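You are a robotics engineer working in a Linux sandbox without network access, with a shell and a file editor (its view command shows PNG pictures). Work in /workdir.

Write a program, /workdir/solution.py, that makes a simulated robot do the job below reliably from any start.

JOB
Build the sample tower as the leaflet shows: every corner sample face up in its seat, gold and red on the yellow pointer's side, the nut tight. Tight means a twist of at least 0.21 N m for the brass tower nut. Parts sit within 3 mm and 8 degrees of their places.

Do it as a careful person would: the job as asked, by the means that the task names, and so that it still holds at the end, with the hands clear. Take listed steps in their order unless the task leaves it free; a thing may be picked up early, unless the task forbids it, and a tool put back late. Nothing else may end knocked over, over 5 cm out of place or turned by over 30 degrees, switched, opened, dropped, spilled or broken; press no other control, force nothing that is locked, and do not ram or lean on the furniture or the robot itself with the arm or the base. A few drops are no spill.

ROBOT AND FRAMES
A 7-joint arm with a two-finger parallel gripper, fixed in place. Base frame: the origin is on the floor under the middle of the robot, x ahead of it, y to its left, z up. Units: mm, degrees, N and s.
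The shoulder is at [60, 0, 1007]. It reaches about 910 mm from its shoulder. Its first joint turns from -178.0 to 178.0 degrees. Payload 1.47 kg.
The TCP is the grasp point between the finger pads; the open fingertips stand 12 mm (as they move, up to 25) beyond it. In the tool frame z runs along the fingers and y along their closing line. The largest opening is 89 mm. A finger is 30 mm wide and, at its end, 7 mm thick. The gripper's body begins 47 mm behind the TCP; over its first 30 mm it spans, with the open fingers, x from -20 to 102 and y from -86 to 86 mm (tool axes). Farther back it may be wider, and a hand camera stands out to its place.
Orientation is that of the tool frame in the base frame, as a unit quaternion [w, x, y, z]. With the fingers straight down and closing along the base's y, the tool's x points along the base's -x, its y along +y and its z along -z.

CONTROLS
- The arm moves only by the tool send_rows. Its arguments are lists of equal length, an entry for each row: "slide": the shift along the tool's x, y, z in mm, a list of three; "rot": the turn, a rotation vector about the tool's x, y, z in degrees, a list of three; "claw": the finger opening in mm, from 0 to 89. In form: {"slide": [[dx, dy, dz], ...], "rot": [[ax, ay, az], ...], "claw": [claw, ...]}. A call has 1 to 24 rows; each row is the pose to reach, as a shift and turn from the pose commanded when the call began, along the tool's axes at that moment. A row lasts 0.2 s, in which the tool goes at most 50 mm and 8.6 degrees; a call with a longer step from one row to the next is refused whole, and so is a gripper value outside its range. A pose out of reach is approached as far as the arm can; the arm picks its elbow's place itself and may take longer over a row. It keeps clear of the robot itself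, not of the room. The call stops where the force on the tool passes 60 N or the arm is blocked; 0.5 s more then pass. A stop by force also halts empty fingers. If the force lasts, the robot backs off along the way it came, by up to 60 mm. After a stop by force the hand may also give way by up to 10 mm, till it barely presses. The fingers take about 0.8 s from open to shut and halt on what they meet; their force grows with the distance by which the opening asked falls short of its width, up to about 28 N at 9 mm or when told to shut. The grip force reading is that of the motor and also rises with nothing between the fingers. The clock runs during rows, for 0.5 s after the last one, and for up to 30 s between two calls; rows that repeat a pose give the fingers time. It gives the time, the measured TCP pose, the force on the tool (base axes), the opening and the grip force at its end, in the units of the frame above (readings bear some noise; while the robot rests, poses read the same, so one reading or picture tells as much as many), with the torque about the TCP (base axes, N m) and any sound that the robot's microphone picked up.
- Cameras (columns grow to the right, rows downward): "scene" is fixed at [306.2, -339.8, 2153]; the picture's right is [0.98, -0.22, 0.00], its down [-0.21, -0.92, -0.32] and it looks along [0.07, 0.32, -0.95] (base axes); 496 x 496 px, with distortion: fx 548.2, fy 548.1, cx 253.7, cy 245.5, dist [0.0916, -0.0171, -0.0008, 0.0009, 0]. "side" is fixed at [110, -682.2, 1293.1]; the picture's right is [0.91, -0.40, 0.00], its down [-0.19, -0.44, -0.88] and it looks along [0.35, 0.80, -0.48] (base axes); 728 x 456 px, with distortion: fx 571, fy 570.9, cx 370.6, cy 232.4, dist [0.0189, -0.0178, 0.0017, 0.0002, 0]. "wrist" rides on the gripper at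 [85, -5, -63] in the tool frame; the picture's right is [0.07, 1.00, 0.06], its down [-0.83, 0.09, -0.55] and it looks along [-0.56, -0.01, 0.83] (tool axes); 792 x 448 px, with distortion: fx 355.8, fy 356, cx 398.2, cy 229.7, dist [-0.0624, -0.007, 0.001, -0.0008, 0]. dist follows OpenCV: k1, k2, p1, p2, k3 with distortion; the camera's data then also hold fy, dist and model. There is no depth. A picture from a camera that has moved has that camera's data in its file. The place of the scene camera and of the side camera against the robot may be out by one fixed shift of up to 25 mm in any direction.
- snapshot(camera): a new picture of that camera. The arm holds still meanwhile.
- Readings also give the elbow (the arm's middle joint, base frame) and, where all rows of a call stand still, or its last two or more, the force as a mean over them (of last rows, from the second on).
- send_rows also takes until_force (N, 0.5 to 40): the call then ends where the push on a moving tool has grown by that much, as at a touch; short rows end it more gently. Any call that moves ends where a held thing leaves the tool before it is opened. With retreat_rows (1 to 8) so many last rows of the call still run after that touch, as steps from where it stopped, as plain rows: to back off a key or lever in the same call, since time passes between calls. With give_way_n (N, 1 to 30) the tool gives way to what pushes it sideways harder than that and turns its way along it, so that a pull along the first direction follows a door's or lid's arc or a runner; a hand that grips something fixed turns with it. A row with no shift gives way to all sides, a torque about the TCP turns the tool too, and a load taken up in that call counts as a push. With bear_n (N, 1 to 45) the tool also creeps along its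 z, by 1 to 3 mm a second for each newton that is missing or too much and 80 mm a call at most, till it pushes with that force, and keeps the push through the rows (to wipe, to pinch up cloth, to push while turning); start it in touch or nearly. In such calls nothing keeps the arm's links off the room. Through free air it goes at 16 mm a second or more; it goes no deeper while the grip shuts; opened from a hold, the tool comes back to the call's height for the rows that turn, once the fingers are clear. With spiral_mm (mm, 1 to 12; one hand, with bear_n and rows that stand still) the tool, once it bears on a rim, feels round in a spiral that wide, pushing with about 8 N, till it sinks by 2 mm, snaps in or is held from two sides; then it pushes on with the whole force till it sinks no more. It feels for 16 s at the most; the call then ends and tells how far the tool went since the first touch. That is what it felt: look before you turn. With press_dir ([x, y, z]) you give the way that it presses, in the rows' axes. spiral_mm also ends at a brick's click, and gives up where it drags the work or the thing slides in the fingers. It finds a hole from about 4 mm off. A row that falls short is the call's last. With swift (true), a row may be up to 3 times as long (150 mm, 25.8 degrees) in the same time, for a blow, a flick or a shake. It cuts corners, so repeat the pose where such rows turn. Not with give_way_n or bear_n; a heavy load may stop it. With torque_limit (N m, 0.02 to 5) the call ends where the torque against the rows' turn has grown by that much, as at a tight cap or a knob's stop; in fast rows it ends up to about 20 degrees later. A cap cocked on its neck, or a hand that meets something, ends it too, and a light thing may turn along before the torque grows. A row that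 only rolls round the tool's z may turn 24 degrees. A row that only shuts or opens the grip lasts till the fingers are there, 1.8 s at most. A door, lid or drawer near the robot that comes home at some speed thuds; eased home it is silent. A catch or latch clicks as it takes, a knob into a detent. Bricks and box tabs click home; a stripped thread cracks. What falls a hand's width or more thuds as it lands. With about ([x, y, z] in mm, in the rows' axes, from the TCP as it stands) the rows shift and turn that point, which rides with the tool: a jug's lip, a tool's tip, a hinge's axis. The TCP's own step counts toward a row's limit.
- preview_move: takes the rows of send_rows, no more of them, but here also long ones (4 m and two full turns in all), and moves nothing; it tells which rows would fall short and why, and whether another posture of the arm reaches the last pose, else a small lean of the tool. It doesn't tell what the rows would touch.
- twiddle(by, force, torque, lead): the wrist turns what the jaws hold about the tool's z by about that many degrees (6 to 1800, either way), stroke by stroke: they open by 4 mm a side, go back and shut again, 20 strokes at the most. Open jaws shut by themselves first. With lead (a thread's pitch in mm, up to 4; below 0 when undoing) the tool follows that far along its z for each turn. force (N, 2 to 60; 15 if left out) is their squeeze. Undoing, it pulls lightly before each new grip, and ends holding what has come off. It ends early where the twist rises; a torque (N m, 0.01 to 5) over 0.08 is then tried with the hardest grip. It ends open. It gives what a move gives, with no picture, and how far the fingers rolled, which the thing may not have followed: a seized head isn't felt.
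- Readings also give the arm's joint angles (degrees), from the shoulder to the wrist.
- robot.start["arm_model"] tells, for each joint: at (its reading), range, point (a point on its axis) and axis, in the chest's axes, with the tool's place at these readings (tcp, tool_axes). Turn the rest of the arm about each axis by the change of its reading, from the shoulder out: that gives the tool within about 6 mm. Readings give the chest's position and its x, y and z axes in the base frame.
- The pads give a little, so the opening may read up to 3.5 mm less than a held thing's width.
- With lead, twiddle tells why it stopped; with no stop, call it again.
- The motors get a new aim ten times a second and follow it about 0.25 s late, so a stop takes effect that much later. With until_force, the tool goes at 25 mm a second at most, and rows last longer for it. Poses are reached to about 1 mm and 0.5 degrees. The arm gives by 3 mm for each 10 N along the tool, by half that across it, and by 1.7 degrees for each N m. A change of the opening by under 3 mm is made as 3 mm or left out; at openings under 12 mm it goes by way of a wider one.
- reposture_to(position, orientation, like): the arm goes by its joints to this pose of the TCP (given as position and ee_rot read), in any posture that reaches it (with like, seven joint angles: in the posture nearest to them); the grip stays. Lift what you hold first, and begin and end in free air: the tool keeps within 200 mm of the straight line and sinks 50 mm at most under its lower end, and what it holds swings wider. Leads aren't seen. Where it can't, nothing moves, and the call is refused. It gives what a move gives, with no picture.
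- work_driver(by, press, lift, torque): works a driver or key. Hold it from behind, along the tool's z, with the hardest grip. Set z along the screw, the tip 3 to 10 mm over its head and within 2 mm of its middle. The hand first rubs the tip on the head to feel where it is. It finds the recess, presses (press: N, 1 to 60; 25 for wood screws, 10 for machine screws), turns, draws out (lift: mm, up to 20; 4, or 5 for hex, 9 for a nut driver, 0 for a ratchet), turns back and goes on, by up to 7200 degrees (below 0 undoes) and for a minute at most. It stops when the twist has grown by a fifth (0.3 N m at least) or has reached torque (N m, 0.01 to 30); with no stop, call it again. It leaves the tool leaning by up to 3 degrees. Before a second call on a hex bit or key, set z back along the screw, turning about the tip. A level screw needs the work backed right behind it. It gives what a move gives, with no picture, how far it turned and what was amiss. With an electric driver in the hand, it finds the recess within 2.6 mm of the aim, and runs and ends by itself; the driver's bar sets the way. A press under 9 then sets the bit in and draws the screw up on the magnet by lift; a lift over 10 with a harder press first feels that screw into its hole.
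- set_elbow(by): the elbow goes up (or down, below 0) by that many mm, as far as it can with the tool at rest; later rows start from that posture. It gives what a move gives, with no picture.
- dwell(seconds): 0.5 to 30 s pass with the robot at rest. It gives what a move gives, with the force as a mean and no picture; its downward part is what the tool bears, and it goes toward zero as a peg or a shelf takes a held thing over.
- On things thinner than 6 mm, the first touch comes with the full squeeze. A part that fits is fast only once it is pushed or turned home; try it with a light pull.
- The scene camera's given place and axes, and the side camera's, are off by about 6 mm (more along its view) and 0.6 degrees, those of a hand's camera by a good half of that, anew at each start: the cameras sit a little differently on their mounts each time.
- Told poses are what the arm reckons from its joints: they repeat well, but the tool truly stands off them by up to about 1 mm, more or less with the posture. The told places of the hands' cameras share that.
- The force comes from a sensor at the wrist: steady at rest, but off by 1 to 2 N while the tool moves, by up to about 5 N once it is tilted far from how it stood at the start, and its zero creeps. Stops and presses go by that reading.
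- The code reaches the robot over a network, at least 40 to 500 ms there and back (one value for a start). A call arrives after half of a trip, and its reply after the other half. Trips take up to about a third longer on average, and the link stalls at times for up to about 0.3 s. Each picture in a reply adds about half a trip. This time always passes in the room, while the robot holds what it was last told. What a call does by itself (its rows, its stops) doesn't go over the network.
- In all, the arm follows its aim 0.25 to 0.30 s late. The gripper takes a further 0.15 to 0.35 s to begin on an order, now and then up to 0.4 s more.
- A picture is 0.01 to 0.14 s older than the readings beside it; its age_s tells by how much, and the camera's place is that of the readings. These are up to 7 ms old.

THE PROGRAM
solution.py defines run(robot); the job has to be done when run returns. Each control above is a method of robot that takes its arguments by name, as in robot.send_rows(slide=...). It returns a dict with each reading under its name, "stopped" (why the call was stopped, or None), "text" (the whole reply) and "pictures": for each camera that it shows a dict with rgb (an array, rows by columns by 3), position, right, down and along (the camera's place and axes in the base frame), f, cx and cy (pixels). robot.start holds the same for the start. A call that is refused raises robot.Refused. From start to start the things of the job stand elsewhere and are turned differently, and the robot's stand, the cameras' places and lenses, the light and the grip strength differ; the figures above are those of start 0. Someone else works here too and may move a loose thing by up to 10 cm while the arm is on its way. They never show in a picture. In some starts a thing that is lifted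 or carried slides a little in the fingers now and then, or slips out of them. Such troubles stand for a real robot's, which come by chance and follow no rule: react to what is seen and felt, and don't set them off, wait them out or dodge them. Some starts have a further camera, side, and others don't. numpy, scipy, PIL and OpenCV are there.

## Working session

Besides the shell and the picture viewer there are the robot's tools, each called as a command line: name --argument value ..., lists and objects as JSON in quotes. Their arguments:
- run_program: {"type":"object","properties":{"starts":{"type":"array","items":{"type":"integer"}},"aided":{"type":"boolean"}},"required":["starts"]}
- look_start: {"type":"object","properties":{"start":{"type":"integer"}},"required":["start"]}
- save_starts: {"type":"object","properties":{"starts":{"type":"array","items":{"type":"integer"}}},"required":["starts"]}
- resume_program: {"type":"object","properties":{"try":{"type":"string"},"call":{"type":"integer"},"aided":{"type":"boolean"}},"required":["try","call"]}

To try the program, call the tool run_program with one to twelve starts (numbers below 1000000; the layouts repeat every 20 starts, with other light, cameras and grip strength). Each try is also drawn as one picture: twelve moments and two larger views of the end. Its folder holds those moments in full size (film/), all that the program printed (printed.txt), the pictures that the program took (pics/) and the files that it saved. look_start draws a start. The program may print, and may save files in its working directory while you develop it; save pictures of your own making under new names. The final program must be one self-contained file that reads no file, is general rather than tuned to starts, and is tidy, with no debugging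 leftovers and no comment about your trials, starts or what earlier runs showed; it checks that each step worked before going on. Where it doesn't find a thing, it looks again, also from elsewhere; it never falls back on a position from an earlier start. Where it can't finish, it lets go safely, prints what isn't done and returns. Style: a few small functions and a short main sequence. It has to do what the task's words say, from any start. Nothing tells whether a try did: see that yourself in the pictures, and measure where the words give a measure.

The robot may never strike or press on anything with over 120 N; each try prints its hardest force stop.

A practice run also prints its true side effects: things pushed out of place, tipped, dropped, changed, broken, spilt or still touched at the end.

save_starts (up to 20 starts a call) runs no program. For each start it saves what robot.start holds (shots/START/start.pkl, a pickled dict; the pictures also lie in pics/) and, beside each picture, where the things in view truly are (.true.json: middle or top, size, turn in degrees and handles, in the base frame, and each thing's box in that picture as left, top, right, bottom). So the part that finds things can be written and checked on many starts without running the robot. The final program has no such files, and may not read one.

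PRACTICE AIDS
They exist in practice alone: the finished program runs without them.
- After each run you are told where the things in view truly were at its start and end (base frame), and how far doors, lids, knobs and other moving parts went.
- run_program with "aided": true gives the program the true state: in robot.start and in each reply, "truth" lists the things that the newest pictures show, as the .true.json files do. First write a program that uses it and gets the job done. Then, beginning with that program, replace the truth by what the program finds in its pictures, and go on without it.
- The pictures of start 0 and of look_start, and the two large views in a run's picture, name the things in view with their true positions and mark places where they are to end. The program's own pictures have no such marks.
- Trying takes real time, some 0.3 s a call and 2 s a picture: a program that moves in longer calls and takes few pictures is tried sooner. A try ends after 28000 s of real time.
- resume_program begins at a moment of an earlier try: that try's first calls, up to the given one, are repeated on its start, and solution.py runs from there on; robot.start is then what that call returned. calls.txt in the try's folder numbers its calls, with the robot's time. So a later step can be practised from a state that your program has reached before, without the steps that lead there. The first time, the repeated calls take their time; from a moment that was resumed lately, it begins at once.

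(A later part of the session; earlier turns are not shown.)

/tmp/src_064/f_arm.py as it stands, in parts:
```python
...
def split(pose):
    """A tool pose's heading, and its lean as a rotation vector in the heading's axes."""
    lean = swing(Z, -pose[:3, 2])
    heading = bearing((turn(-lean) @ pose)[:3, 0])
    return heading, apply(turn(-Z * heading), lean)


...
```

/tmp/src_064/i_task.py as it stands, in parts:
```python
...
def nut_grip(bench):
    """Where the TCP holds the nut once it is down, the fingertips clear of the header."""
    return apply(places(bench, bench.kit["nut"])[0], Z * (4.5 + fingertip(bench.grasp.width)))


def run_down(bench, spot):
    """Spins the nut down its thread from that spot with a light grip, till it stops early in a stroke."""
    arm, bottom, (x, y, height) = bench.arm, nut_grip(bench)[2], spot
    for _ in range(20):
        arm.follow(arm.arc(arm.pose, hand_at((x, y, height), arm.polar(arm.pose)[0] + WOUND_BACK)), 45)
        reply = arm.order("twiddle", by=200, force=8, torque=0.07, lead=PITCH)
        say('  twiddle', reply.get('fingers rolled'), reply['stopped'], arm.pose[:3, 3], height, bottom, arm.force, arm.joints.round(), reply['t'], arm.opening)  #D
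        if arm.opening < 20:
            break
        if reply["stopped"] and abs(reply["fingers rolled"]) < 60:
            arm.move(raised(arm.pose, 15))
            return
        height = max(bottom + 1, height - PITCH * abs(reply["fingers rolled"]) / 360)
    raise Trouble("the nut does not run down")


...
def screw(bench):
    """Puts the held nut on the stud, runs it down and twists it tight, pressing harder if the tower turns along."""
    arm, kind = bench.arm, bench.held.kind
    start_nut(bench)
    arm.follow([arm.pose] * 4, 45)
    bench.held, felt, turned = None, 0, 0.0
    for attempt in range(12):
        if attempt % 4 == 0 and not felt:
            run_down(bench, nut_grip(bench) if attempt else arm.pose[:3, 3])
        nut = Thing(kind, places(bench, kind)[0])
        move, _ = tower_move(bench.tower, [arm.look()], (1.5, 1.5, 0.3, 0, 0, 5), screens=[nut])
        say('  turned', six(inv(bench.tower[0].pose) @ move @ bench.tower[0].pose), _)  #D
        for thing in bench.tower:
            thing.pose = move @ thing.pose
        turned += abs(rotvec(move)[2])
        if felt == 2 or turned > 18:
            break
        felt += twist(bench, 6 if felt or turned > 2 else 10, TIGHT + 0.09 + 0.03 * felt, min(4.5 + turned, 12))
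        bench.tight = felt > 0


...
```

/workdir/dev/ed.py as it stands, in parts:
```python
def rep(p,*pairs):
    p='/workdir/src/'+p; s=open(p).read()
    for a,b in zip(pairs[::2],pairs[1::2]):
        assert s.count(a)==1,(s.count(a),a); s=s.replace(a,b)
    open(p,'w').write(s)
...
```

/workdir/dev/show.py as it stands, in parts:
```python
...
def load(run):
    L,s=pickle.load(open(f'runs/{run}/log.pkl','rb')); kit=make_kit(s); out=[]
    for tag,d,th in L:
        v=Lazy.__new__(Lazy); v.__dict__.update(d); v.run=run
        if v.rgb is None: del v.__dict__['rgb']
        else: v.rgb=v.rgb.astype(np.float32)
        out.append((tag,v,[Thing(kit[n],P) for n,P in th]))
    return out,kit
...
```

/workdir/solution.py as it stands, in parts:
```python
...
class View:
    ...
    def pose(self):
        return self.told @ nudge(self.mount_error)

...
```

```bash
cd /workdir && python3 - <<'E'
import sys; sys.path.insert(0,'dev')
from ed import *
rep('i_task.py','def run_down(bench, spot):','def run_down(bench, height):',
'from that spot with','from that height with',
'    arm, bottom, (x, y, height) = bench.arm, nut_grip(bench)[2], spot\n','    arm, (x, y, bottom) = bench.arm, nut_grip(bench)\n',
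'run_down(bench, nut_grip(bench) if attempt else arm.pose[:3, 3])','run_down(bench, nut_grip(bench)[2] + 1 if attempt else arm.pose[2, 3])')
E
dev/build.sh final && python3 dev/lint.py; rm -rf /tmp/src_065 && cp -r src /tmp/src_065; cp solution.py /tmp/solution_065.py
sed -n 1,32p solution.py; grep -n "def start_nut" -A78 solution.py | cut -d- -f2- ; echo ---; grep -n -i -E "open\(|pickle|truth|say\(|keep\(|STATE|#D|start [0-9]|trial|earlier run|debug|TODO" solution.py
```

```text
undefined ['np']
1869 lines; >140: [] >120: 0
"""Builds the sample tower: three rounds of sleeve, tier and four corner samples, then header and nut.

Units are mm, degrees and N. A pose is a 4x4 matrix in the robot's base frame.
"""
import collections
import contextlib
import itertools

import cv2
import numpy as np
from scipy import ndimage, optimize
from scipy.spatial import cKDTree

X, Y, Z = np.eye(3)
FINGERS_DOWN = np.diag([1.0, -1.0, -1.0, 1.0])


class Trouble(Exception):
    """A step did not work out."""


# ---------------------------------------------------------------- poses

def wrap(angle, period=360.0):
    return (angle + period / 2) % period - period / 2


def unit(v):
    return v / np.maximum(np.linalg.norm(v, axis=-1, keepdims=True), 1e-9)


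def shift(x=0.0, y=0.0, z=0.0):
1689:def start_nut(bench):
    """Presses the held nut onto the stud and turns it, till a light pull shows that the thread has caught."""
    arm, hold = bench.arm, bench.grasp.hold
    goal = min(places(bench, bench.held.kind), key=lambda pose: abs(arm.polar(pose @ hold)[3] - WOUND_BACK))
    for attempt in range(3):
        lower(bench, aim_at_rod(bench, goal), -4)
        if attempt:
            feel_for_hole(arm, 3)
        arm.follow([arm.pose @ turn(Z * max(0, 15 * k)) for k in range(-5, 13)], bear_n=5)
        hand = arm.pose
        arm.move(raised(hand, 14), step=1.5, until_force=9)
        if (arm.pose - hand)[2, 3] < 2.5:
            return
    raise Trouble("the nut does not catch on its thread")


def nut_grip(bench):
    """Where the TCP holds the nut once it is down, the fingertips clear of the header."""
    return apply(places(bench, bench.kit["nut"])[0], Z * (4.5 + fingertip(bench.grasp.width)))


def run_down(bench, height):
    """Spins the nut down its thread from that height with a light grip, till it stops early in a stroke."""
    arm, (x, y, bottom) = bench.arm, nut_grip(bench)
    for _ in range(20):
        arm.follow(arm.arc(arm.pose, hand_at((x, y, height), arm.polar(arm.pose)[0] + WOUND_BACK)), 45)
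        reply = arm.order("twiddle", by=200, force=8, torque=0.07, lead=PITCH)
        if arm.opening < 20:
            break
        if reply["stopped"] and abs(reply["fingers rolled"]) < 60:
            arm.move(raised(arm.pose, 15))
            return
        height = max(bottom + 1, height - PITCH * abs(reply["fingers rolled"]) / 360)
    raise Trouble("the nut does not run down")


def twist(bench, steps, torque, push):
    """Turns the nut on in small steps while pressing the tower onto the table; tells whether it felt tight."""
    arm = bench.arm
    azimuth, _, _, heading = arm.polar(arm.pose)[:4]
    hand = hand_at(nut_grip(bench), azimuth + np.clip(wrap(heading + arm.joints[6]) - arm.joints[6], -120, 120))
    arm.follow(arm.arc(arm.pose, raised(hand, 8)), 45)
    arm.move(hand)
    arm.follow([hand] * 4, 0)
    rows = [arm.pose @ turn(Z * max(0, 2 * k)) for k in range(-3, steps + 1)]
    reply = arm.follow(rows, bear_n=push, torque_limit=torque)
    gripped = abs(arm.opening - bench.grasp.width) < 4
    felt = gripped and ("torque" in (reply["stopped"] or "") or arm.torque[2] > TIGHT + 0.035)
    arm.follow([arm.pose] * 3, 45)
    arm.move(raised(arm.pose, 15))
    return felt


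def screw(bench):
    """Puts the held nut on the stud, runs it down and twists it tight, pressing harder if the tower turns along."""
    arm, kind = bench.arm, bench.held.kind
    start_nut(bench)
    arm.follow([arm.pose] * 4, 45)
    bench.held, felt, turned = None, 0, 0.0
    for attempt in range(12):
        if attempt % 4 == 0 and not felt:
            run_down(bench, nut_grip(bench)[2] + 1 if attempt else arm.pose[2, 3])
        nut = Thing(kind, places(bench, kind)[0])
        move, _ = tower_move(bench.tower, [arm.look()], (1.5, 1.5, 0.3, 0, 0, 5), screens=[nut])
        for thing in bench.tower:
            thing.pose = move @ thing.pose
        turned += abs(rotvec(move)[2])
        if felt == 2 or turned > 18:
            break
        felt += twist(bench, 6 if felt or turned > 2 else 10, TIGHT + 0.09 + 0.03 * felt, min(4.5 + turned, 12))
        bench.tight = felt > 0


def install(bench, kind):
    """Takes a part to the tower, first setting it down afresh as often as that is needed."""
    for _ in range(6):
        part = bench.locate(kind)
        planner = Planner(bench, part)
        grasp = plan(bench, planner, part)
---
```

run_program --starts '[1503,1504,1508,1509,1512,1515,1517,1519,1501,1502,1510,1514]'

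```text
start 1503: the program ran to its end; ended at 1655 s after 727 calls; force stops 0; side effects: none; picture: runs/065_start1503/film.png
truly, at the start (base frame, mm): tower foot middle [522.0, 68.0, 838.0], turned 65.0 degrees; black sleeve middle [529.0, 496.0, 765.0], turned 94.0 degrees; large tier middle [707.0, 397.0, 765.0], turned -43.0 degrees; large gold corner sample middle [456.0, -112.0, 762.0], turned -54.0 degrees; large red corner sample middle [640.0, -169.0, 760.0], turned 28.0 degrees; large blue corner sample middle [527.0, -123.0, 762.0], turned -53.0 degrees; large white corner sample middle [348.0, -85.0, 762.0], turned 109.0 degrees; black sleeve middle [467.0, 431.0, 765.0], turned 177.0 degrees; medium tier middle [470.0, 270.0, 765.0], turned 169.0 degrees; medium gold corner sample middle [341.0, -229.0, 762.0], turned -40.0 degrees; medium red corner sample middle [470.0, -266.0, 762.0], turned 129.0 degrees; medium blue corner sample middle [428.0, -236.0, 762.0], turned -55.0 degrees; medium white corner sample middle [553.0, -306.0, 762.0], turned -131.0 degrees; black sleeve middle [434.0, 391.0, 765.0], turned -81.0 degrees; small tier middle [609.0, 252.0, 765.0], turned 78.0 degrees; small gold corner sample middle [259.0, -331.0, 758.0], turned 80.0 degrees
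truly, at the end (base frame, mm): tower foot middle [522.0, 68.0, 838.0], turned 65.0 degrees; black sleeve middle [510.0, 73.0, 773.0], turned 41.0 degrees; large tier middle [510.0, 74.0, 795.0], turned -25.0 degrees; large gold corner sample middle [530.0, 17.0, 798.0], turned 65.0 degrees; large red corner sample middle [567.0, 95.0, 798.0], turned 155.0 degrees; large blue corner sample middle [489.0, 131.0, 798.0], turned -116.0 degrees; large white corner sample middle [453.0, 53.0, 798.0], turned -25.0 degrees; black sleeve middle [509.0, 74.0, 818.0], turned 147.0 degrees; medium tier middle [510.0, 73.0, 840.0], turned 154.0 degrees; medium gold corner sample middle [526.0, 27.0, 842.0], turned 65.0 degrees; medium red corner sample middle [556.0, 89.0, 842.0], turned 153.0 degrees; medium blue corner sample middle [493.0, 119.0, 842.0], turned -116.0 degrees; medium white corner sample middle [463.0, 58.0, 842.0], turned -26.0 degrees; black sleeve middle [510.0, 74.0, 863.0], turned -79.0 degrees; small tier middle [510.0, 73.0, 885.0], turned -27.0 degrees; small gold corner sample middle [523.0, 37.0, 887.0], turned 64.0 degrees
Trouble with the medium red sample: the arm did not get where it should (stopped in row 6: the held thing left the tool; the commanded pose is now the measured one)
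Trouble with the sleeve: the sleeve was not lifted
Trouble with the sleeve: the arm did not get where it should (stopped in row 14: the held thing left the tool; the commanded pose is now the measured one)
The tower is built and the nut is tight.

start 1504: the program ran to its end; ended at 1354 s after 638 calls; force stops 0; side effects: none; picture: runs/065_start1504/film.png
truly, at the start (base frame, mm): tower foot middle [563.0, 198.0, 841.0], turned -75.0 degrees; black sleeve middle [325.0, 647.0, 760.0], turned 177.0 degrees; large tier middle [498.0, 596.0, 768.0], turned -108.0 degrees; large gold corner sample middle [545.0, 19.0, 767.0], turned -57.0 degrees; large red corner sample middle [739.0, 38.0, 766.0], turned 10.0 degrees; large blue corner sample middle [445.0, 1.0, 767.0], turned 133.0 degrees; large white corner sample middle [634.0, 13.0, 767.0], turned -51.0 degrees; black sleeve middle [350.0, 532.0, 768.0], turned -65.0 degrees; medium tier middle [388.0, 328.0, 768.0], turned -26.0 degrees; medium gold corner sample middle [687.0, -108.0, 766.0], turned 161.0 degrees; medium red corner sample middle [455.0, -95.0, 766.0], turned -158.0 degrees; medium blue corner sample middle [547.0, -100.0, 766.0], turned -54.0 degrees; medium white corner sample middle [615.0, -72.0, 766.0], turned -7.0 degrees; black sleeve middle [500.0, 412.0, 768.0], turned 122.0 degrees; small tier middle [591.0, 395.0, 768.0], turned -160.0 degrees; small gold corner sample middle [478.0, -177.0, 766.0], turned -39.0 degrees
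truly, at the end (base frame, mm): tower foot middle [563.0, 198.0, 841.0], turned -75.0 degrees; black sleeve middle [577.0, 202.0, 865.0], turned 38.0 degrees; large tier middle [576.0, 202.0, 798.0], turned -165.0 degrees; large gold corner sample middle [524.0, 232.0, 801.0], turned -75.0 degrees; large red corner sample middle [546.0, 149.0, 801.0], turned 15.0 degrees; large blue corner sample middle [629.0, 172.0, 801.0], turned 105.0 degrees; large white corner sample middle [607.0, 254.0, 801.0], turned -165.0 degrees; black sleeve middle [576.0, 202.0, 821.0], turned -110.0 degrees; medium tier middle [576.0, 202.0, 843.0], turned -75.0 degrees; medium gold corner sample middle [534.0, 226.0, 845.0], turned -75.0 degrees; medium red corner sample middle [553.0, 159.0, 845.0], turned 15.0 degrees; medium blue corner sample middle [618.0, 177.0, 845.0], turned 105.0 degrees; medium white corner sample middle [600.0, 243.0, 845.0], turned -165.0 degrees; black sleeve middle [577.0, 202.0, 776.0], turned 60.0 degrees; small tier middle [577.0, 202.0, 887.0], turned -165.0 degrees; small gold corner sample middle [544.0, 220.0, 889.0], turned -74.0 degrees
Trouble with the large gold sample: the large gold sample is no longer where it was
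The tower is built and the nut is tight.

start 1508: the program ran to its end; ended at 1515 s after 636 calls; force stops 0; side effects: none; picture: runs/065_start1508/film.png
truly, at the start (base frame, mm): tower foot middle [588.0, 164.0, 833.0], turned -119.0 degrees; black sleeve middle [491.0, 570.0, 755.0], turned 87.0 degrees; large tier middle [691.0, 507.0, 755.0], turned 89.0 degrees; large gold corner sample middle [425.0, -7.0, 753.0], turned 126.0 degrees; large red corner sample middle [736.0, -19.0, 750.0], turned 11.0 degrees; large blue corner sample middle [616.0, -32.0, 753.0], turned 163.0 degrees; large white corner sample middle [538.0, -33.0, 753.0], turned -37.0 degrees; black sleeve middle [511.0, 449.0, 755.0], turned -64.0 degrees; medium tier middle [521.0, 353.0, 755.0], turned 0.0 degrees; medium gold corner sample middle [645.0, -206.0, 752.0], turned -138.0 degrees; medium red corner sample middle [487.0, -128.0, 752.0], turned 128.0 degrees; medium blue corner sample middle [582.0, -134.0, 752.0], turned -12.0 degrees; medium white corner sample middle [421.0, -131.0, 752.0], turned 96.0 degrees; black sleeve middle [510.0, 518.0, 755.0], turned -5.0 degrees; small tier middle [713.0, 341.0, 755.0], turned 95.0 degrees; small gold corner sample middle [382.0, -246.0, 752.0], turned 72.0 degrees
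truly, at the end (base frame, mm): tower foot middle [588.0, 164.0, 833.0], turned -119.0 degrees; black sleeve middle [600.0, 158.0, 764.0], turned 58.0 degrees; large tier middle [601.0, 157.0, 788.0], turned 61.0 degrees; large gold corner sample middle [583.0, 219.0, 791.0], turned -120.0 degrees; large red corner sample middle [539.0, 139.0, 791.0], turned -29.0 degrees; large blue corner sample middle [619.0, 96.0, 791.0], turned 61.0 degrees; large white corner sample middle [663.0, 175.0, 791.0], turned 151.0 degrees; black sleeve middle [601.0, 157.0, 811.0], turned -94.0 degrees; medium tier middle [601.0, 158.0, 835.0], turned -28.0 degrees; medium gold corner sample middle [586.0, 207.0, 837.0], turned -120.0 degrees; medium red corner sample middle [551.0, 143.0, 837.0], turned -28.0 degrees; medium blue corner sample middle [616.0, 108.0, 837.0], turned 62.0 degrees; medium white corner sample middle [650.0, 172.0, 837.0], turned 152.0 degrees; black sleeve middle [601.0, 158.0, 859.0], turned -53.0 degrees; small tier middle [601.0, 158.0, 882.0], turned 60.0 degrees; small gold corner sample middle [590.0, 196.0, 884.0], turned -119.0 degrees
The tower is built and the nut is tight.

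start 1509: the program ran to its end; ended at 1602 s after 620 calls; force stops 0; side effects: none; picture: runs/065_start1509/film.png
truly, at the start (base frame, mm): tower foot middle [484.0, 231.0, 841.0], turned 8.0 degrees; black sleeve middle [199.0, 609.0, 767.0], turned 70.0 degrees; large tier middle [394.0, 589.0, 767.0], turned 102.0 degrees; large gold corner sample middle [512.0, 66.0, 763.0], turned -50.0 degrees; large red corner sample middle [581.0, 110.0, 763.0], turned -157.0 degrees; large blue corner sample middle [432.0, 52.0, 763.0], turned -40.0 degrees; large white corner sample middle [343.0, 12.0, 763.0], turned 134.0 degrees; black sleeve middle [184.0, 560.0, 767.0], turned 163.0 degrees; medium tier middle [220.0, 385.0, 767.0], turned -70.0 degrees; medium gold corner sample middle [364.0, -99.0, 763.0], turned 74.0 degrees; medium red corner sample middle [439.0, -105.0, 763.0], turned 110.0 degrees; medium blue corner sample middle [542.0, -90.0, 763.0], turned -54.0 degrees; medium white corner sample middle [608.0, -26.0, 763.0], turned -32.0 degrees; black sleeve middle [210.0, 486.0, 767.0], turned -123.0 degrees; small tier middle [459.0, 431.0, 767.0], turned 105.0 degrees; small gold corner sample middle [544.0, -164.0, 762.0], turned 32.0 degrees
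truly, at the end (base frame, mm): tower foot middle [484.0, 231.0, 841.0], turned 8.0 degrees; black sleeve middle [483.0, 245.0, 774.0], turned 17.0 degrees; large tier middle [483.0, 244.0, 797.0], turned 97.0 degrees; large gold corner sample middle [444.0, 195.0, 800.0], turned 7.0 degrees; large red corner sample middle [532.0, 207.0, 800.0], turned 97.0 degrees; large blue corner sample middle [521.0, 293.0, 800.0], turned -172.0 degrees; large white corner sample middle [433.0, 282.0, 800.0], turned -83.0 degrees; black sleeve middle [483.0, 245.0, 820.0], turned 111.0 degrees; medium tier middle [482.0, 245.0, 843.0], turned -83.0 degrees; medium gold corner sample middle [452.0, 205.0, 845.0], turned 7.0 degrees; medium red corner sample middle [522.0, 214.0, 845.0], turned 97.0 degrees; medium blue corner sample middle [514.0, 284.0, 845.0], turned -173.0 degrees; medium white corner sample middle [443.0, 275.0, 845.0], turned -83.0 degrees; black sleeve middle [482.0, 245.0, 866.0], turned -165.0 degrees; small tier middle [482.0, 245.0, 889.0], turned 97.0 degrees; small gold corner sample middle [458.0, 214.0, 891.0], turned 8.0 degrees
The tower is built and the nut is tight.

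start 1512: the program ran to its end; ended at 1399 s after 633 calls; force stops 0; side effects: none; picture: runs/065_start1512/film.png
truly, at the start (base frame, mm): tower foot middle [530.0, 19.0, 840.0], turned -74.0 degrees; black sleeve middle [382.0, 452.0, 761.0], turned 5.0 degrees; large tier middle [614.0, 373.0, 761.0], turned 75.0 degrees; large gold corner sample middle [453.0, -148.0, 759.0], turned 98.0 degrees; large red corner sample middle [556.0, -167.0, 759.0], turned -10.0 degrees; large blue corner sample middle [333.0, -117.0, 759.0], turned 104.0 degrees; large white corner sample middle [401.0, -130.0, 759.0], turned 109.0 degrees; black sleeve middle [402.0, 427.0, 761.0], turned 112.0 degrees; medium tier middle [412.0, 235.0, 761.0], turned 89.0 degrees; medium gold corner sample middle [466.0, -256.0, 758.0], turned -52.0 degrees; medium red corner sample middle [324.0, -186.0, 758.0], turned 61.0 degrees; medium blue corner sample middle [387.0, -252.0, 758.0], turned -66.0 degrees; medium white corner sample middle [525.0, -304.0, 758.0], turned -37.0 degrees; black sleeve middle [371.0, 388.0, 761.0], turned -105.0 degrees; small tier middle [603.0, 198.0, 761.0], turned 67.0 degrees; small gold corner sample middle [493.0, -384.0, 758.0], turned -67.0 degrees
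truly, at the end (base frame, mm): tower foot middle [530.0, 19.0, 840.0], turned -74.0 degrees; black sleeve middle [544.0, 23.0, 818.0], turned -54.0 degrees; large tier middle [544.0, 23.0, 794.0], turned 105.0 degrees; large gold corner sample middle [489.0, 54.0, 797.0], turned -75.0 degrees; large red corner sample middle [512.0, -33.0, 797.0], turned 14.0 degrees; large blue corner sample middle [600.0, -9.0, 797.0], turned 105.0 degrees; large white corner sample middle [576.0, 79.0, 797.0], turned -164.0 degrees; black sleeve middle [544.0, 23.0, 865.0], turned 69.0 degrees; medium tier middle [543.0, 23.0, 842.0], turned 15.0 degrees; medium gold corner sample middle [498.0, 49.0, 844.0], turned -75.0 degrees; medium red corner sample middle [517.0, -22.0, 844.0], turned 15.0 degrees; medium blue corner sample middle [588.0, -3.0, 844.0], turned 105.0 degrees; medium white corner sample middle [570.0, 67.0, 844.0], turned -165.0 degrees; black sleeve middle [543.0, 22.0, 770.0], turned -87.0 degrees; small tier middle [544.0, 23.0, 889.0], turned 15.0 degrees; small gold corner sample middle [508.0, 43.0, 891.0], turned -75.0 degrees
Trouble with the sleeve: the sleeve is no longer where it was
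The tower is built and the nut is tight.

start 1515: the program ran to its end; ended at 2292 s after 1058 calls; force stops 0; side effects: none; picture: runs/065_start1515/film.png
truly, at the start (base frame, mm): tower foot middle [577.0, 267.0, 842.0], turned -92.0 degrees; black sleeve middle [280.0, 639.0, 766.0], turned 142.0 degrees; large tier middle [507.0, 645.0, 766.0], turned -163.0 degrees; large gold corner sample middle [532.0, 76.0, 763.0], turned -30.0 degrees; large red corner sample middle [711.0, 110.0, 762.0], turned -130.0 degrees; large blue corner sample middle [595.0, 97.0, 763.0], turned -15.0 degrees; large white corner sample middle [466.0, 59.0, 763.0], turned -30.0 degrees; black sleeve middle [289.0, 559.0, 766.0], turned 176.0 degrees; medium tier middle [387.0, 430.0, 766.0], turned -70.0 degrees; medium gold corner sample middle [697.0, -26.0, 763.0], turned -75.0 degrees; medium red corner sample middle [563.0, -34.0, 763.0], turned -30.0 degrees; medium blue corner sample middle [620.0, 3.0, 763.0], turned -5.0 degrees; medium white corner sample middle [496.0, -47.0, 763.0], turned -9.0 degrees; black sleeve middle [293.0, 495.0, 766.0], turned -160.0 degrees; small tier middle [581.0, 463.0, 766.0], turned 121.0 degrees; small gold corner sample middle [487.0, -181.0, 762.0], turned 84.0 degrees
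truly, at the end (base frame, mm): tower foot middle [623.0, 260.0, 842.0], turned -91.0 degrees; black sleeve middle [638.0, 259.0, 821.0], turned 97.0 degrees; large tier middle [637.0, 259.0, 798.0], turned 179.0 degrees; large gold corner sample middle [594.0, 303.0, 801.0], turned -91.0 degrees; large red corner sample middle [592.0, 215.0, 801.0], turned -1.0 degrees; large blue corner sample middle [680.0, 214.0, 801.0], turned 87.0 degrees; large white corner sample middle [682.0, 302.0, 801.0], turned 179.0 degrees; black sleeve middle [637.0, 259.0, 775.0], turned 157.0 degrees; medium tier middle [637.0, 259.0, 844.0], turned -92.0 degrees; medium gold corner sample middle [603.0, 296.0, 846.0], turned -92.0 degrees; medium red corner sample middle [601.0, 224.0, 846.0], turned -2.0 degrees; medium blue corner sample middle [672.0, 223.0, 846.0], turned 89.0 degrees; medium white corner sample middle [674.0, 294.0, 846.0], turned 179.0 degrees; black sleeve middle [637.0, 258.0, 867.0], turned -176.0 degrees; small tier middle [637.0, 259.0, 890.0], turned 88.0 degrees; small gold corner sample middle [611.0, 287.0, 892.0], turned -91.0 degrees
Trouble with the small tier: the arm did not get where it should (stopped in row 11: the held thing left the tool; the commanded pose is now the measured one)
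Trouble with the small tier: the small tier is no longer where it was
Trouble with the small tier: the small tier was not found
Trouble with the small tier: the small tier is no longer where it was
Trouble with the small tier: the fingers met something beside the small tier
The tower is built and the nut is tight.

start 1517: the program ran to its end; ended at 1374 s after 629 calls; force stops 0; side effects: none; picture: runs/065_start1517/film.png
truly, at the start (base frame, mm): tower foot middle [578.0, 98.0, 844.0], turned -108.0 degrees; black sleeve middle [481.0, 572.0, 757.0], turned 63.0 degrees; large tier middle [689.0, 466.0, 766.0], turned 1.0 degrees; large gold corner sample middle [517.0, -87.0, 763.0], turned -59.0 degrees; large red corner sample middle [638.0, -111.0, 763.0], turned 119.0 degrees; large blue corner sample middle [432.0, -39.0, 763.0], turned 63.0 degrees; large white corner sample middle [598.0, -97.0, 763.0], turned -63.0 degrees; black sleeve middle [493.0, 464.0, 766.0], turned 35.0 degrees; medium tier middle [509.0, 295.0, 766.0], turned 83.0 degrees; medium gold corner sample middle [481.0, -222.0, 762.0], turned -61.0 degrees; medium red corner sample middle [633.0, -245.0, 762.0], turned -136.0 degrees; medium blue corner sample middle [554.0, -216.0, 762.0], turned -108.0 degrees; medium white corner sample middle [402.0, -178.0, 762.0], turned -35.0 degrees; black sleeve middle [474.0, 396.0, 766.0], turned -132.0 degrees; small tier middle [733.0, 248.0, 766.0], turned -63.0 degrees; small gold corner sample middle [606.0, -322.0, 762.0], turned 122.0 degrees
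truly, at the end (base frame, mm): tower foot middle [578.0, 98.0, 844.0], turned -108.0 degrees; black sleeve middle [592.0, 93.0, 822.0], turned 30.0 degrees; large tier middle [592.0, 93.0, 798.0], turned -19.0 degrees; large gold corner sample middle [564.0, 151.0, 801.0], turned -109.0 degrees; large red corner sample middle [535.0, 65.0, 801.0], turned -19.0 degrees; large blue corner sample middle [620.0, 36.0, 801.0], turned 71.0 degrees; large white corner sample middle [649.0, 121.0, 801.0], turned 161.0 degrees; black sleeve middle [592.0, 93.0, 775.0], turned -13.0 degrees; medium tier middle [592.0, 94.0, 846.0], turned 70.0 degrees; medium gold corner sample middle [570.0, 141.0, 848.0], turned -110.0 degrees; medium red corner sample middle [545.0, 71.0, 848.0], turned -20.0 degrees; medium blue corner sample middle [615.0, 47.0, 848.0], turned 70.0 degrees; medium white corner sample middle [639.0, 116.0, 848.0], turned 160.0 degrees; black sleeve middle [592.0, 94.0, 869.0], turned -166.0 degrees; small tier middle [592.0, 94.0, 893.0], turned -108.0 degrees; small gold corner sample middle [574.0, 130.0, 895.0], turned -109.0 degrees
Trouble with the medium blue sample: the medium blue sample is no longer where it was
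The tower is built and the nut is tight.

start 1519: the program ran to its end; ended at 1340 s after 624 calls; force stops 0; side effects: none; picture: runs/065_start1519/film.png
truly, at the start (base frame, mm): tower foot middle [549.0, 231.0, 828.0], turned -67.0 degrees; black sleeve middle [293.0, 659.0, 752.0], turned 167.0 degrees; large tier middle [533.0, 606.0, 752.0], turned -177.0 degrees; large gold corner sample middle [439.0, 30.0, 749.0], turned -40.0 degrees; large red corner sample middle [710.0, 72.0, 746.0], turned 17.0 degrees; large blue corner sample middle [579.0, 67.0, 749.0], turned 20.0 degrees; large white corner sample middle [493.0, 31.0, 749.0], turned 153.0 degrees; black sleeve middle [294.0, 478.0, 752.0], turned 25.0 degrees; medium tier middle [436.0, 418.0, 752.0], turned 7.0 degrees; medium gold corner sample middle [447.0, -84.0, 748.0], turned -69.0 degrees; medium red corner sample middle [661.0, -13.0, 748.0], turned 32.0 degrees; medium blue corner sample middle [504.0, -62.0, 748.0], turned 162.0 degrees; medium white corner sample middle [578.0, -70.0, 748.0], turned 148.0 degrees; black sleeve middle [302.0, 429.0, 752.0], turned 11.0 degrees; small tier middle [572.0, 431.0, 752.0], turned 95.0 degrees; small gold corner sample middle [607.0, -135.0, 748.0], turned 117.0 degrees
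truly, at the end (base frame, mm): tower foot middle [548.0, 226.0, 828.0], turned -67.0 degrees; black sleeve middle [560.0, 232.0, 760.0], turned 115.0 degrees; large tier middle [561.0, 232.0, 783.0], turned 114.0 degrees; large gold corner sample middle [502.0, 255.0, 786.0], turned -66.0 degrees; large red corner sample middle [538.0, 173.0, 786.0], turned 24.0 degrees; large blue corner sample middle [619.0, 209.0, 786.0], turned 113.0 degrees; large white corner sample middle [584.0, 290.0, 786.0], turned -156.0 degrees; black sleeve middle [561.0, 232.0, 806.0], turned -26.0 degrees; medium tier middle [561.0, 232.0, 830.0], turned 25.0 degrees; medium gold corner sample middle [514.0, 250.0, 832.0], turned -65.0 degrees; medium red corner sample middle [543.0, 185.0, 832.0], turned 25.0 degrees; medium blue corner sample middle [608.0, 214.0, 832.0], turned 116.0 degrees; medium white corner sample middle [579.0, 279.0, 832.0], turned -155.0 degrees; black sleeve middle [561.0, 231.0, 853.0], turned -22.0 degrees; small tier middle [561.0, 232.0, 876.0], turned 25.0 degrees; small gold corner sample middle [524.0, 245.0, 878.0], turned -65.0 degrees
The tower is built and the nut is tight.

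start 1501: the program ran to its end; ended at 1349 s after 627 calls; force stops 0; side effects: none; picture: runs/065_start1501/film.png
truly, at the start (base frame, mm): tower foot middle [418.0, 158.0, 838.0], turned -63.0 degrees; black sleeve middle [198.0, 588.0, 759.0], turned -118.0 degrees; large tier middle [434.0, 528.0, 759.0], turned 85.0 degrees; large gold corner sample middle [388.0, -37.0, 757.0], turned 152.0 degrees; large red corner sample middle [581.0, 34.0, 757.0], turned 1.0 degrees; large blue corner sample middle [487.0, 17.0, 757.0], turned -56.0 degrees; large white corner sample middle [303.0, -8.0, 757.0], turned 146.0 degrees; black sleeve middle [208.0, 524.0, 759.0], turned 36.0 degrees; medium tier middle [267.0, 357.0, 759.0], turned 98.0 degrees; medium gold corner sample middle [357.0, -131.0, 756.0], turned -39.0 degrees; medium red corner sample middle [557.0, -78.0, 756.0], turned 8.0 degrees; medium blue corner sample middle [501.0, -139.0, 756.0], turned -51.0 degrees; medium white corner sample middle [427.0, -123.0, 756.0], turned -39.0 degrees; black sleeve middle [205.0, 466.0, 759.0], turned 122.0 degrees; small tier middle [434.0, 353.0, 759.0], turned 155.0 degrees; small gold corner sample middle [451.0, -202.0, 756.0], turned -71.0 degrees
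truly, at the end (base frame, mm): tower foot middle [418.0, 158.0, 838.0], turned -63.0 degrees; black sleeve middle [432.0, 165.0, 769.0], turned -166.0 degrees; large tier middle [431.0, 165.0, 793.0], turned 26.0 degrees; large gold corner sample middle [370.0, 186.0, 796.0], turned -64.0 degrees; large red corner sample middle [410.0, 104.0, 796.0], turned 26.0 degrees; large blue corner sample middle [492.0, 144.0, 796.0], turned 117.0 degrees; large white corner sample middle [452.0, 226.0, 796.0], turned -154.0 degrees; black sleeve middle [432.0, 165.0, 864.0], turned -11.0 degrees; medium tier middle [431.0, 165.0, 840.0], turned 27.0 degrees; medium gold corner sample middle [381.0, 181.0, 843.0], turned -63.0 degrees; medium red corner sample middle [415.0, 116.0, 843.0], turned 26.0 degrees; medium blue corner sample middle [480.0, 149.0, 843.0], turned 117.0 degrees; medium white corner sample middle [447.0, 214.0, 843.0], turned -154.0 degrees; black sleeve middle [432.0, 165.0, 816.0], turned 74.0 degrees; small tier middle [431.0, 165.0, 888.0], turned 115.0 degrees; small gold corner sample middle [392.0, 178.0, 890.0], turned -64.0 degrees
The tower is built and the nut is tight.

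start 1502: the program ran to its end; ended at 1747 s after 726 calls; force stops 0; side effects: none; picture: runs/065_start1502/film.png
truly, at the start (base frame, mm): tower foot middle [544.0, 250.0, 847.0], turned -178.0 degrees; black sleeve middle [477.0, 682.0, 769.0], turned 6.0 degrees; large tier middle [655.0, 591.0, 769.0], turned 86.0 degrees; large gold corner sample middle [618.0, 32.0, 765.0], turned -47.0 degrees; large red corner sample middle [540.0, 49.0, 765.0], turned -29.0 degrees; large blue corner sample middle [445.0, 4.0, 765.0], turned 123.0 degrees; large white corner sample middle [686.0, 23.0, 765.0], turned -97.0 degrees; black sleeve middle [576.0, 486.0, 769.0], turned -50.0 degrees; medium tier middle [476.0, 428.0, 769.0], turned 89.0 degrees; medium gold corner sample middle [617.0, -66.0, 765.0], turned -77.0 degrees; medium red corner sample middle [456.0, -95.0, 765.0], turned 146.0 degrees; medium blue corner sample middle [676.0, -113.0, 765.0], turned 159.0 degrees; medium white corner sample middle [525.0, -109.0, 765.0], turned 121.0 degrees; black sleeve middle [474.0, 524.0, 769.0], turned 28.0 degrees; small tier middle [683.0, 428.0, 769.0], turned -176.0 degrees; small gold corner sample middle [463.0, -212.0, 764.0], turned 149.0 degrees
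truly, at the end (base frame, mm): tower foot middle [544.0, 250.0, 847.0], turned -178.0 degrees; black sleeve middle [545.0, 235.0, 873.0], turned -21.0 degrees; large tier middle [545.0, 235.0, 801.0], turned 91.0 degrees; large gold corner sample middle [591.0, 281.0, 804.0], turned -179.0 degrees; large red corner sample middle [498.0, 281.0, 804.0], turned -89.0 degrees; large blue corner sample middle [500.0, 189.0, 804.0], turned 1.0 degrees; large white corner sample middle [592.0, 190.0, 804.0], turned 91.0 degrees; black sleeve middle [544.0, 235.0, 825.0], turned -66.0 degrees; medium tier middle [545.0, 235.0, 849.0], turned 3.0 degrees; medium gold corner sample middle [580.0, 273.0, 852.0], turned -179.0 degrees; medium red corner sample middle [506.0, 270.0, 852.0], turned -87.0 degrees; medium blue corner sample middle [509.0, 196.0, 852.0], turned 2.0 degrees; medium white corner sample middle [584.0, 200.0, 852.0], turned 93.0 degrees; black sleeve middle [545.0, 235.0, 777.0], turned 23.0 degrees; small tier middle [545.0, 235.0, 897.0], turned 92.0 degrees; small gold corner sample middle [573.0, 265.0, 899.0], turned -178.0 degrees
Trouble with the medium gold sample: the medium gold sample was not lifted
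Trouble with the header: the arm did not get where it should (stopped in row 5: the held thing left the tool; the commanded pose is now the measured one)
The tower is built and the nut is tight.

start 1510: the program ran to its end; ended at 1624 s after 668 calls; force stops 0; side effects: none; picture: runs/065_start1510/film.png
truly, at the start (base frame, mm): tower foot middle [519.0, 73.0, 843.0], turned -114.0 degrees; black sleeve middle [448.0, 493.0, 766.0], turned -131.0 degrees; large tier middle [665.0, 379.0, 766.0], turned 85.0 degrees; large gold corner sample middle [437.0, -100.0, 763.0], turned -46.0 degrees; large red corner sample middle [350.0, -68.0, 763.0], turned 60.0 degrees; large blue corner sample middle [507.0, -114.0, 763.0], turned -39.0 degrees; large white corner sample middle [587.0, -112.0, 763.0], turned -35.0 degrees; black sleeve middle [457.0, 431.0, 766.0], turned -19.0 degrees; medium tier middle [436.0, 282.0, 766.0], turned 159.0 degrees; medium gold corner sample middle [566.0, -228.0, 762.0], turned 159.0 degrees; medium red corner sample middle [326.0, -172.0, 762.0], turned 147.0 degrees; medium blue corner sample middle [397.0, -219.0, 762.0], turned 104.0 degrees; medium white corner sample middle [486.0, -213.0, 762.0], turned 100.0 degrees; black sleeve middle [454.0, 380.0, 766.0], turned -100.0 degrees; small tier middle [588.0, 227.0, 766.0], turned 3.0 degrees; small gold corner sample middle [318.0, -319.0, 762.0], turned -2.0 degrees
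truly, at the end (base frame, mm): tower foot middle [519.0, 71.0, 843.0], turned -114.0 degrees; black sleeve middle [532.0, 65.0, 774.0], turned 177.0 degrees; large tier middle [532.0, 66.0, 798.0], turned 65.0 degrees; large gold corner sample middle [510.0, 125.0, 801.0], turned -116.0 degrees; large red corner sample middle [473.0, 44.0, 801.0], turned -26.0 degrees; large blue corner sample middle [554.0, 6.0, 801.0], turned 65.0 degrees; large white corner sample middle [593.0, 87.0, 801.0], turned 155.0 degrees; black sleeve middle [532.0, 66.0, 821.0], turned -56.0 degrees; medium tier middle [532.0, 66.0, 845.0], turned 156.0 degrees; medium gold corner sample middle [514.0, 114.0, 847.0], turned -114.0 degrees; medium red corner sample middle [483.0, 47.0, 847.0], turned -24.0 degrees; medium blue corner sample middle [550.0, 18.0, 847.0], turned 67.0 degrees; medium white corner sample middle [580.0, 83.0, 847.0], turned 156.0 degrees; black sleeve middle [532.0, 65.0, 868.0], turned -138.0 degrees; small tier middle [532.0, 65.0, 892.0], turned -25.0 degrees; small gold corner sample middle [519.0, 103.0, 894.0], turned -115.0 degrees
Trouble with the medium gold sample: the medium gold sample is no longer where it was
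Trouble with the medium gold sample: the medium gold sample was not lifted
The tower is built and the nut is tight.

start 1514: the program ran to its end; ended at 1303 s after 620 calls; force stops 0; side effects: none; picture: runs/065_start1514/film.png
truly, at the start (base frame, mm): tower foot middle [482.0, 39.0, 826.0], turned -81.0 degrees; black sleeve middle [286.0, 473.0, 742.0], turned 94.0 degrees; large tier middle [534.0, 433.0, 752.0], turned -80.0 degrees; large gold corner sample middle [422.0, -137.0, 749.0], turned 124.0 degrees; large red corner sample middle [600.0, -73.0, 749.0], turned -26.0 degrees; large blue corner sample middle [366.0, -150.0, 749.0], turned -82.0 degrees; large white corner sample middle [517.0, -146.0, 749.0], turned -79.0 degrees; black sleeve middle [350.0, 418.0, 752.0], turned -29.0 degrees; medium tier middle [384.0, 249.0, 752.0], turned -85.0 degrees; medium gold corner sample middle [360.0, -240.0, 748.0], turned -162.0 degrees; medium red corner sample middle [453.0, -253.0, 748.0], turned -53.0 degrees; medium blue corner sample middle [528.0, -248.0, 748.0], turned -42.0 degrees; medium white corner sample middle [587.0, -234.0, 748.0], turned 18.0 degrees; black sleeve middle [316.0, 384.0, 752.0], turned -21.0 degrees; small tier middle [539.0, 226.0, 752.0], turned -117.0 degrees; small gold corner sample middle [329.0, -390.0, 747.0], turned -91.0 degrees
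truly, at the end (base frame, mm): tower foot middle [485.0, 38.0, 826.0], turned -82.0 degrees; black sleeve middle [499.0, 40.0, 851.0], turned 15.0 degrees; large tier middle [499.0, 40.0, 782.0], turned -82.0 degrees; large gold corner sample middle [450.0, 78.0, 785.0], turned -83.0 degrees; large red corner sample middle [462.0, -9.0, 785.0], turned 8.0 degrees; large blue corner sample middle [548.0, 3.0, 785.0], turned 98.0 degrees; large white corner sample middle [536.0, 89.0, 785.0], turned -172.0 degrees; black sleeve middle [499.0, 41.0, 805.0], turned -81.0 degrees; medium tier middle [499.0, 40.0, 828.0], turned -79.0 degrees; medium gold corner sample middle [458.0, 69.0, 830.0], turned -79.0 degrees; medium red corner sample middle [471.0, -1.0, 830.0], turned 11.0 degrees; medium blue corner sample middle [540.0, 13.0, 830.0], turned 101.0 degrees; medium white corner sample middle [527.0, 81.0, 830.0], turned -169.0 degrees; black sleeve middle [499.0, 40.0, 759.0], turned -72.0 degrees; small tier middle [499.0, 40.0, 873.0], turned -169.0 degrees; small gold corner sample middle [467.0, 61.0, 875.0], turned -79.0 degrees
The tower is built and the nut is tight.
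```

```bash
cd /workdir; ls runs/065_start1503 runs/065_start1503/pics | tail -8; grep -l "tower aside" runs/*/trace.txt | head -20; grep -h "tower aside" runs/*/trace.txt | cut -c1-80; cat runs/065_start1503/pics/$(ls runs/065_start1503/pics | grep json | tail -1) | head -c 700
```

```text
773_wrist.json
773_wrist.png
780_wrist.json
780_wrist.png
782_wrist.json
782_wrist.png
784_wrist.json
784_wrist.png
runs/026_start8/trace.txt
runs/027_start8/trace.txt
runs/055_start1101/trace.txt
! tower aside [-108.3   19.1    0. ] 13.11 34 @19
! tower aside [-108.3   19.1    0. ] 13.11 34 @19
! tower aside [130.   0.   0.] 9.00 10 @295
{"position": [558.4, 158.2, 1130.2], "right": [0.1995, -0.9766, -0.0805], "down": [-0.9293, -0.2146, 0.3005], "along": [-0.3108, 0.0148, -0.9504], "f": 240.9, "cx": 372.2, "cy": 224.3, "fy": 241.1, "dist": [-0.0701, 0.0246, 0.0002, 0.0008, 0], "model": "radial", "age_s": 0.037}
```

View /workdir/runs/065_start1515/film.png

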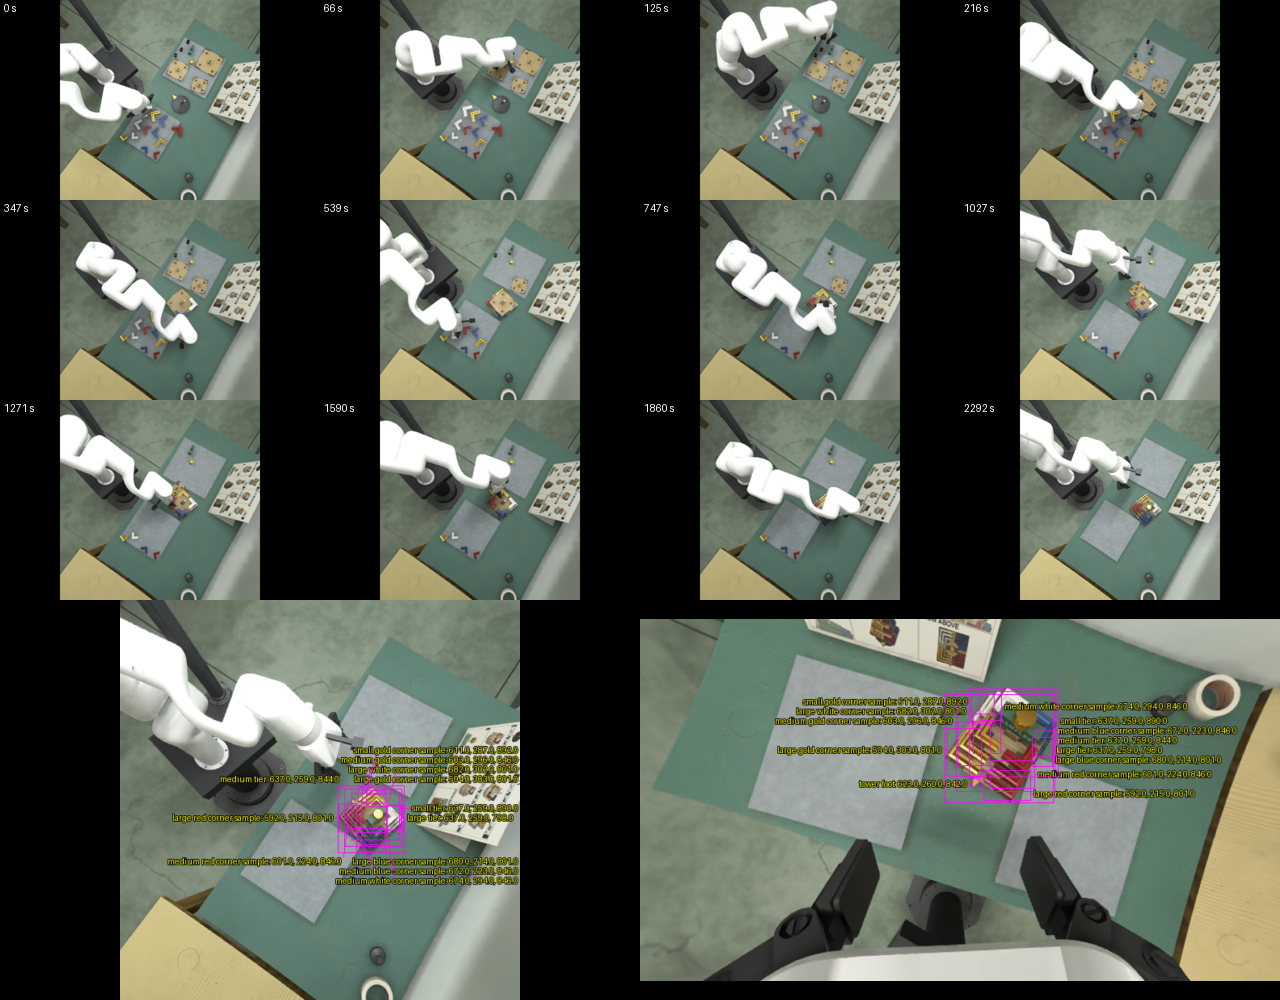

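```bash
cd /workdir && cat > dev/ends.py <<'E'
import sys,glob,json,cv2,numpy as np
tops={1503:(510,73,885),1504:(577,202,887),1508:(601,158,882),1509:(482,245,889),1512:(544,23,889),1515:(637,259,890),
      1517:(592,94,893),1519:(561,232,876),1501:(431,165,888),1502:(545,235,897),1510:(532,65,892),1514:(499,40,873)}
tiles=[]
for s,p in tops.items():
    for f in sorted(glob.glob(f'runs/065_start{s}/pics/*_wrist.json'),key=lambda f:int(f.split('/')[-1].split('_')[0]))[-2:]:
        c=json.load(open(f)); im=cv2.imread(f[:-4]+'png'); d=np.array(p)-c['position']
        x,y,z=(d@c[k] for k in ('right','down','along')); u,v,r=c['cx']+c['f']*x/z,c['cy']+c['f']*y/z,c['f']*92/z
        k=190/r; t=cv2.warpAffine(im,np.array([[k,0,190-k*u],[0,k,190-k*v]]),(380,380),flags=cv2.INTER_CUBIC)
        cv2.putText(t,str(s),(4,18),0,.6,(0,255,255),2); tiles.append(t)
for n in (0,1): cv2.imwrite(f'v/ends{n}.png',np.vstack([np.hstack(tiles[12*n+4*i:12*n+4*i+4]) for i in range(3)]))
E
python3 dev/ends.py
```

```text
(no output)
```

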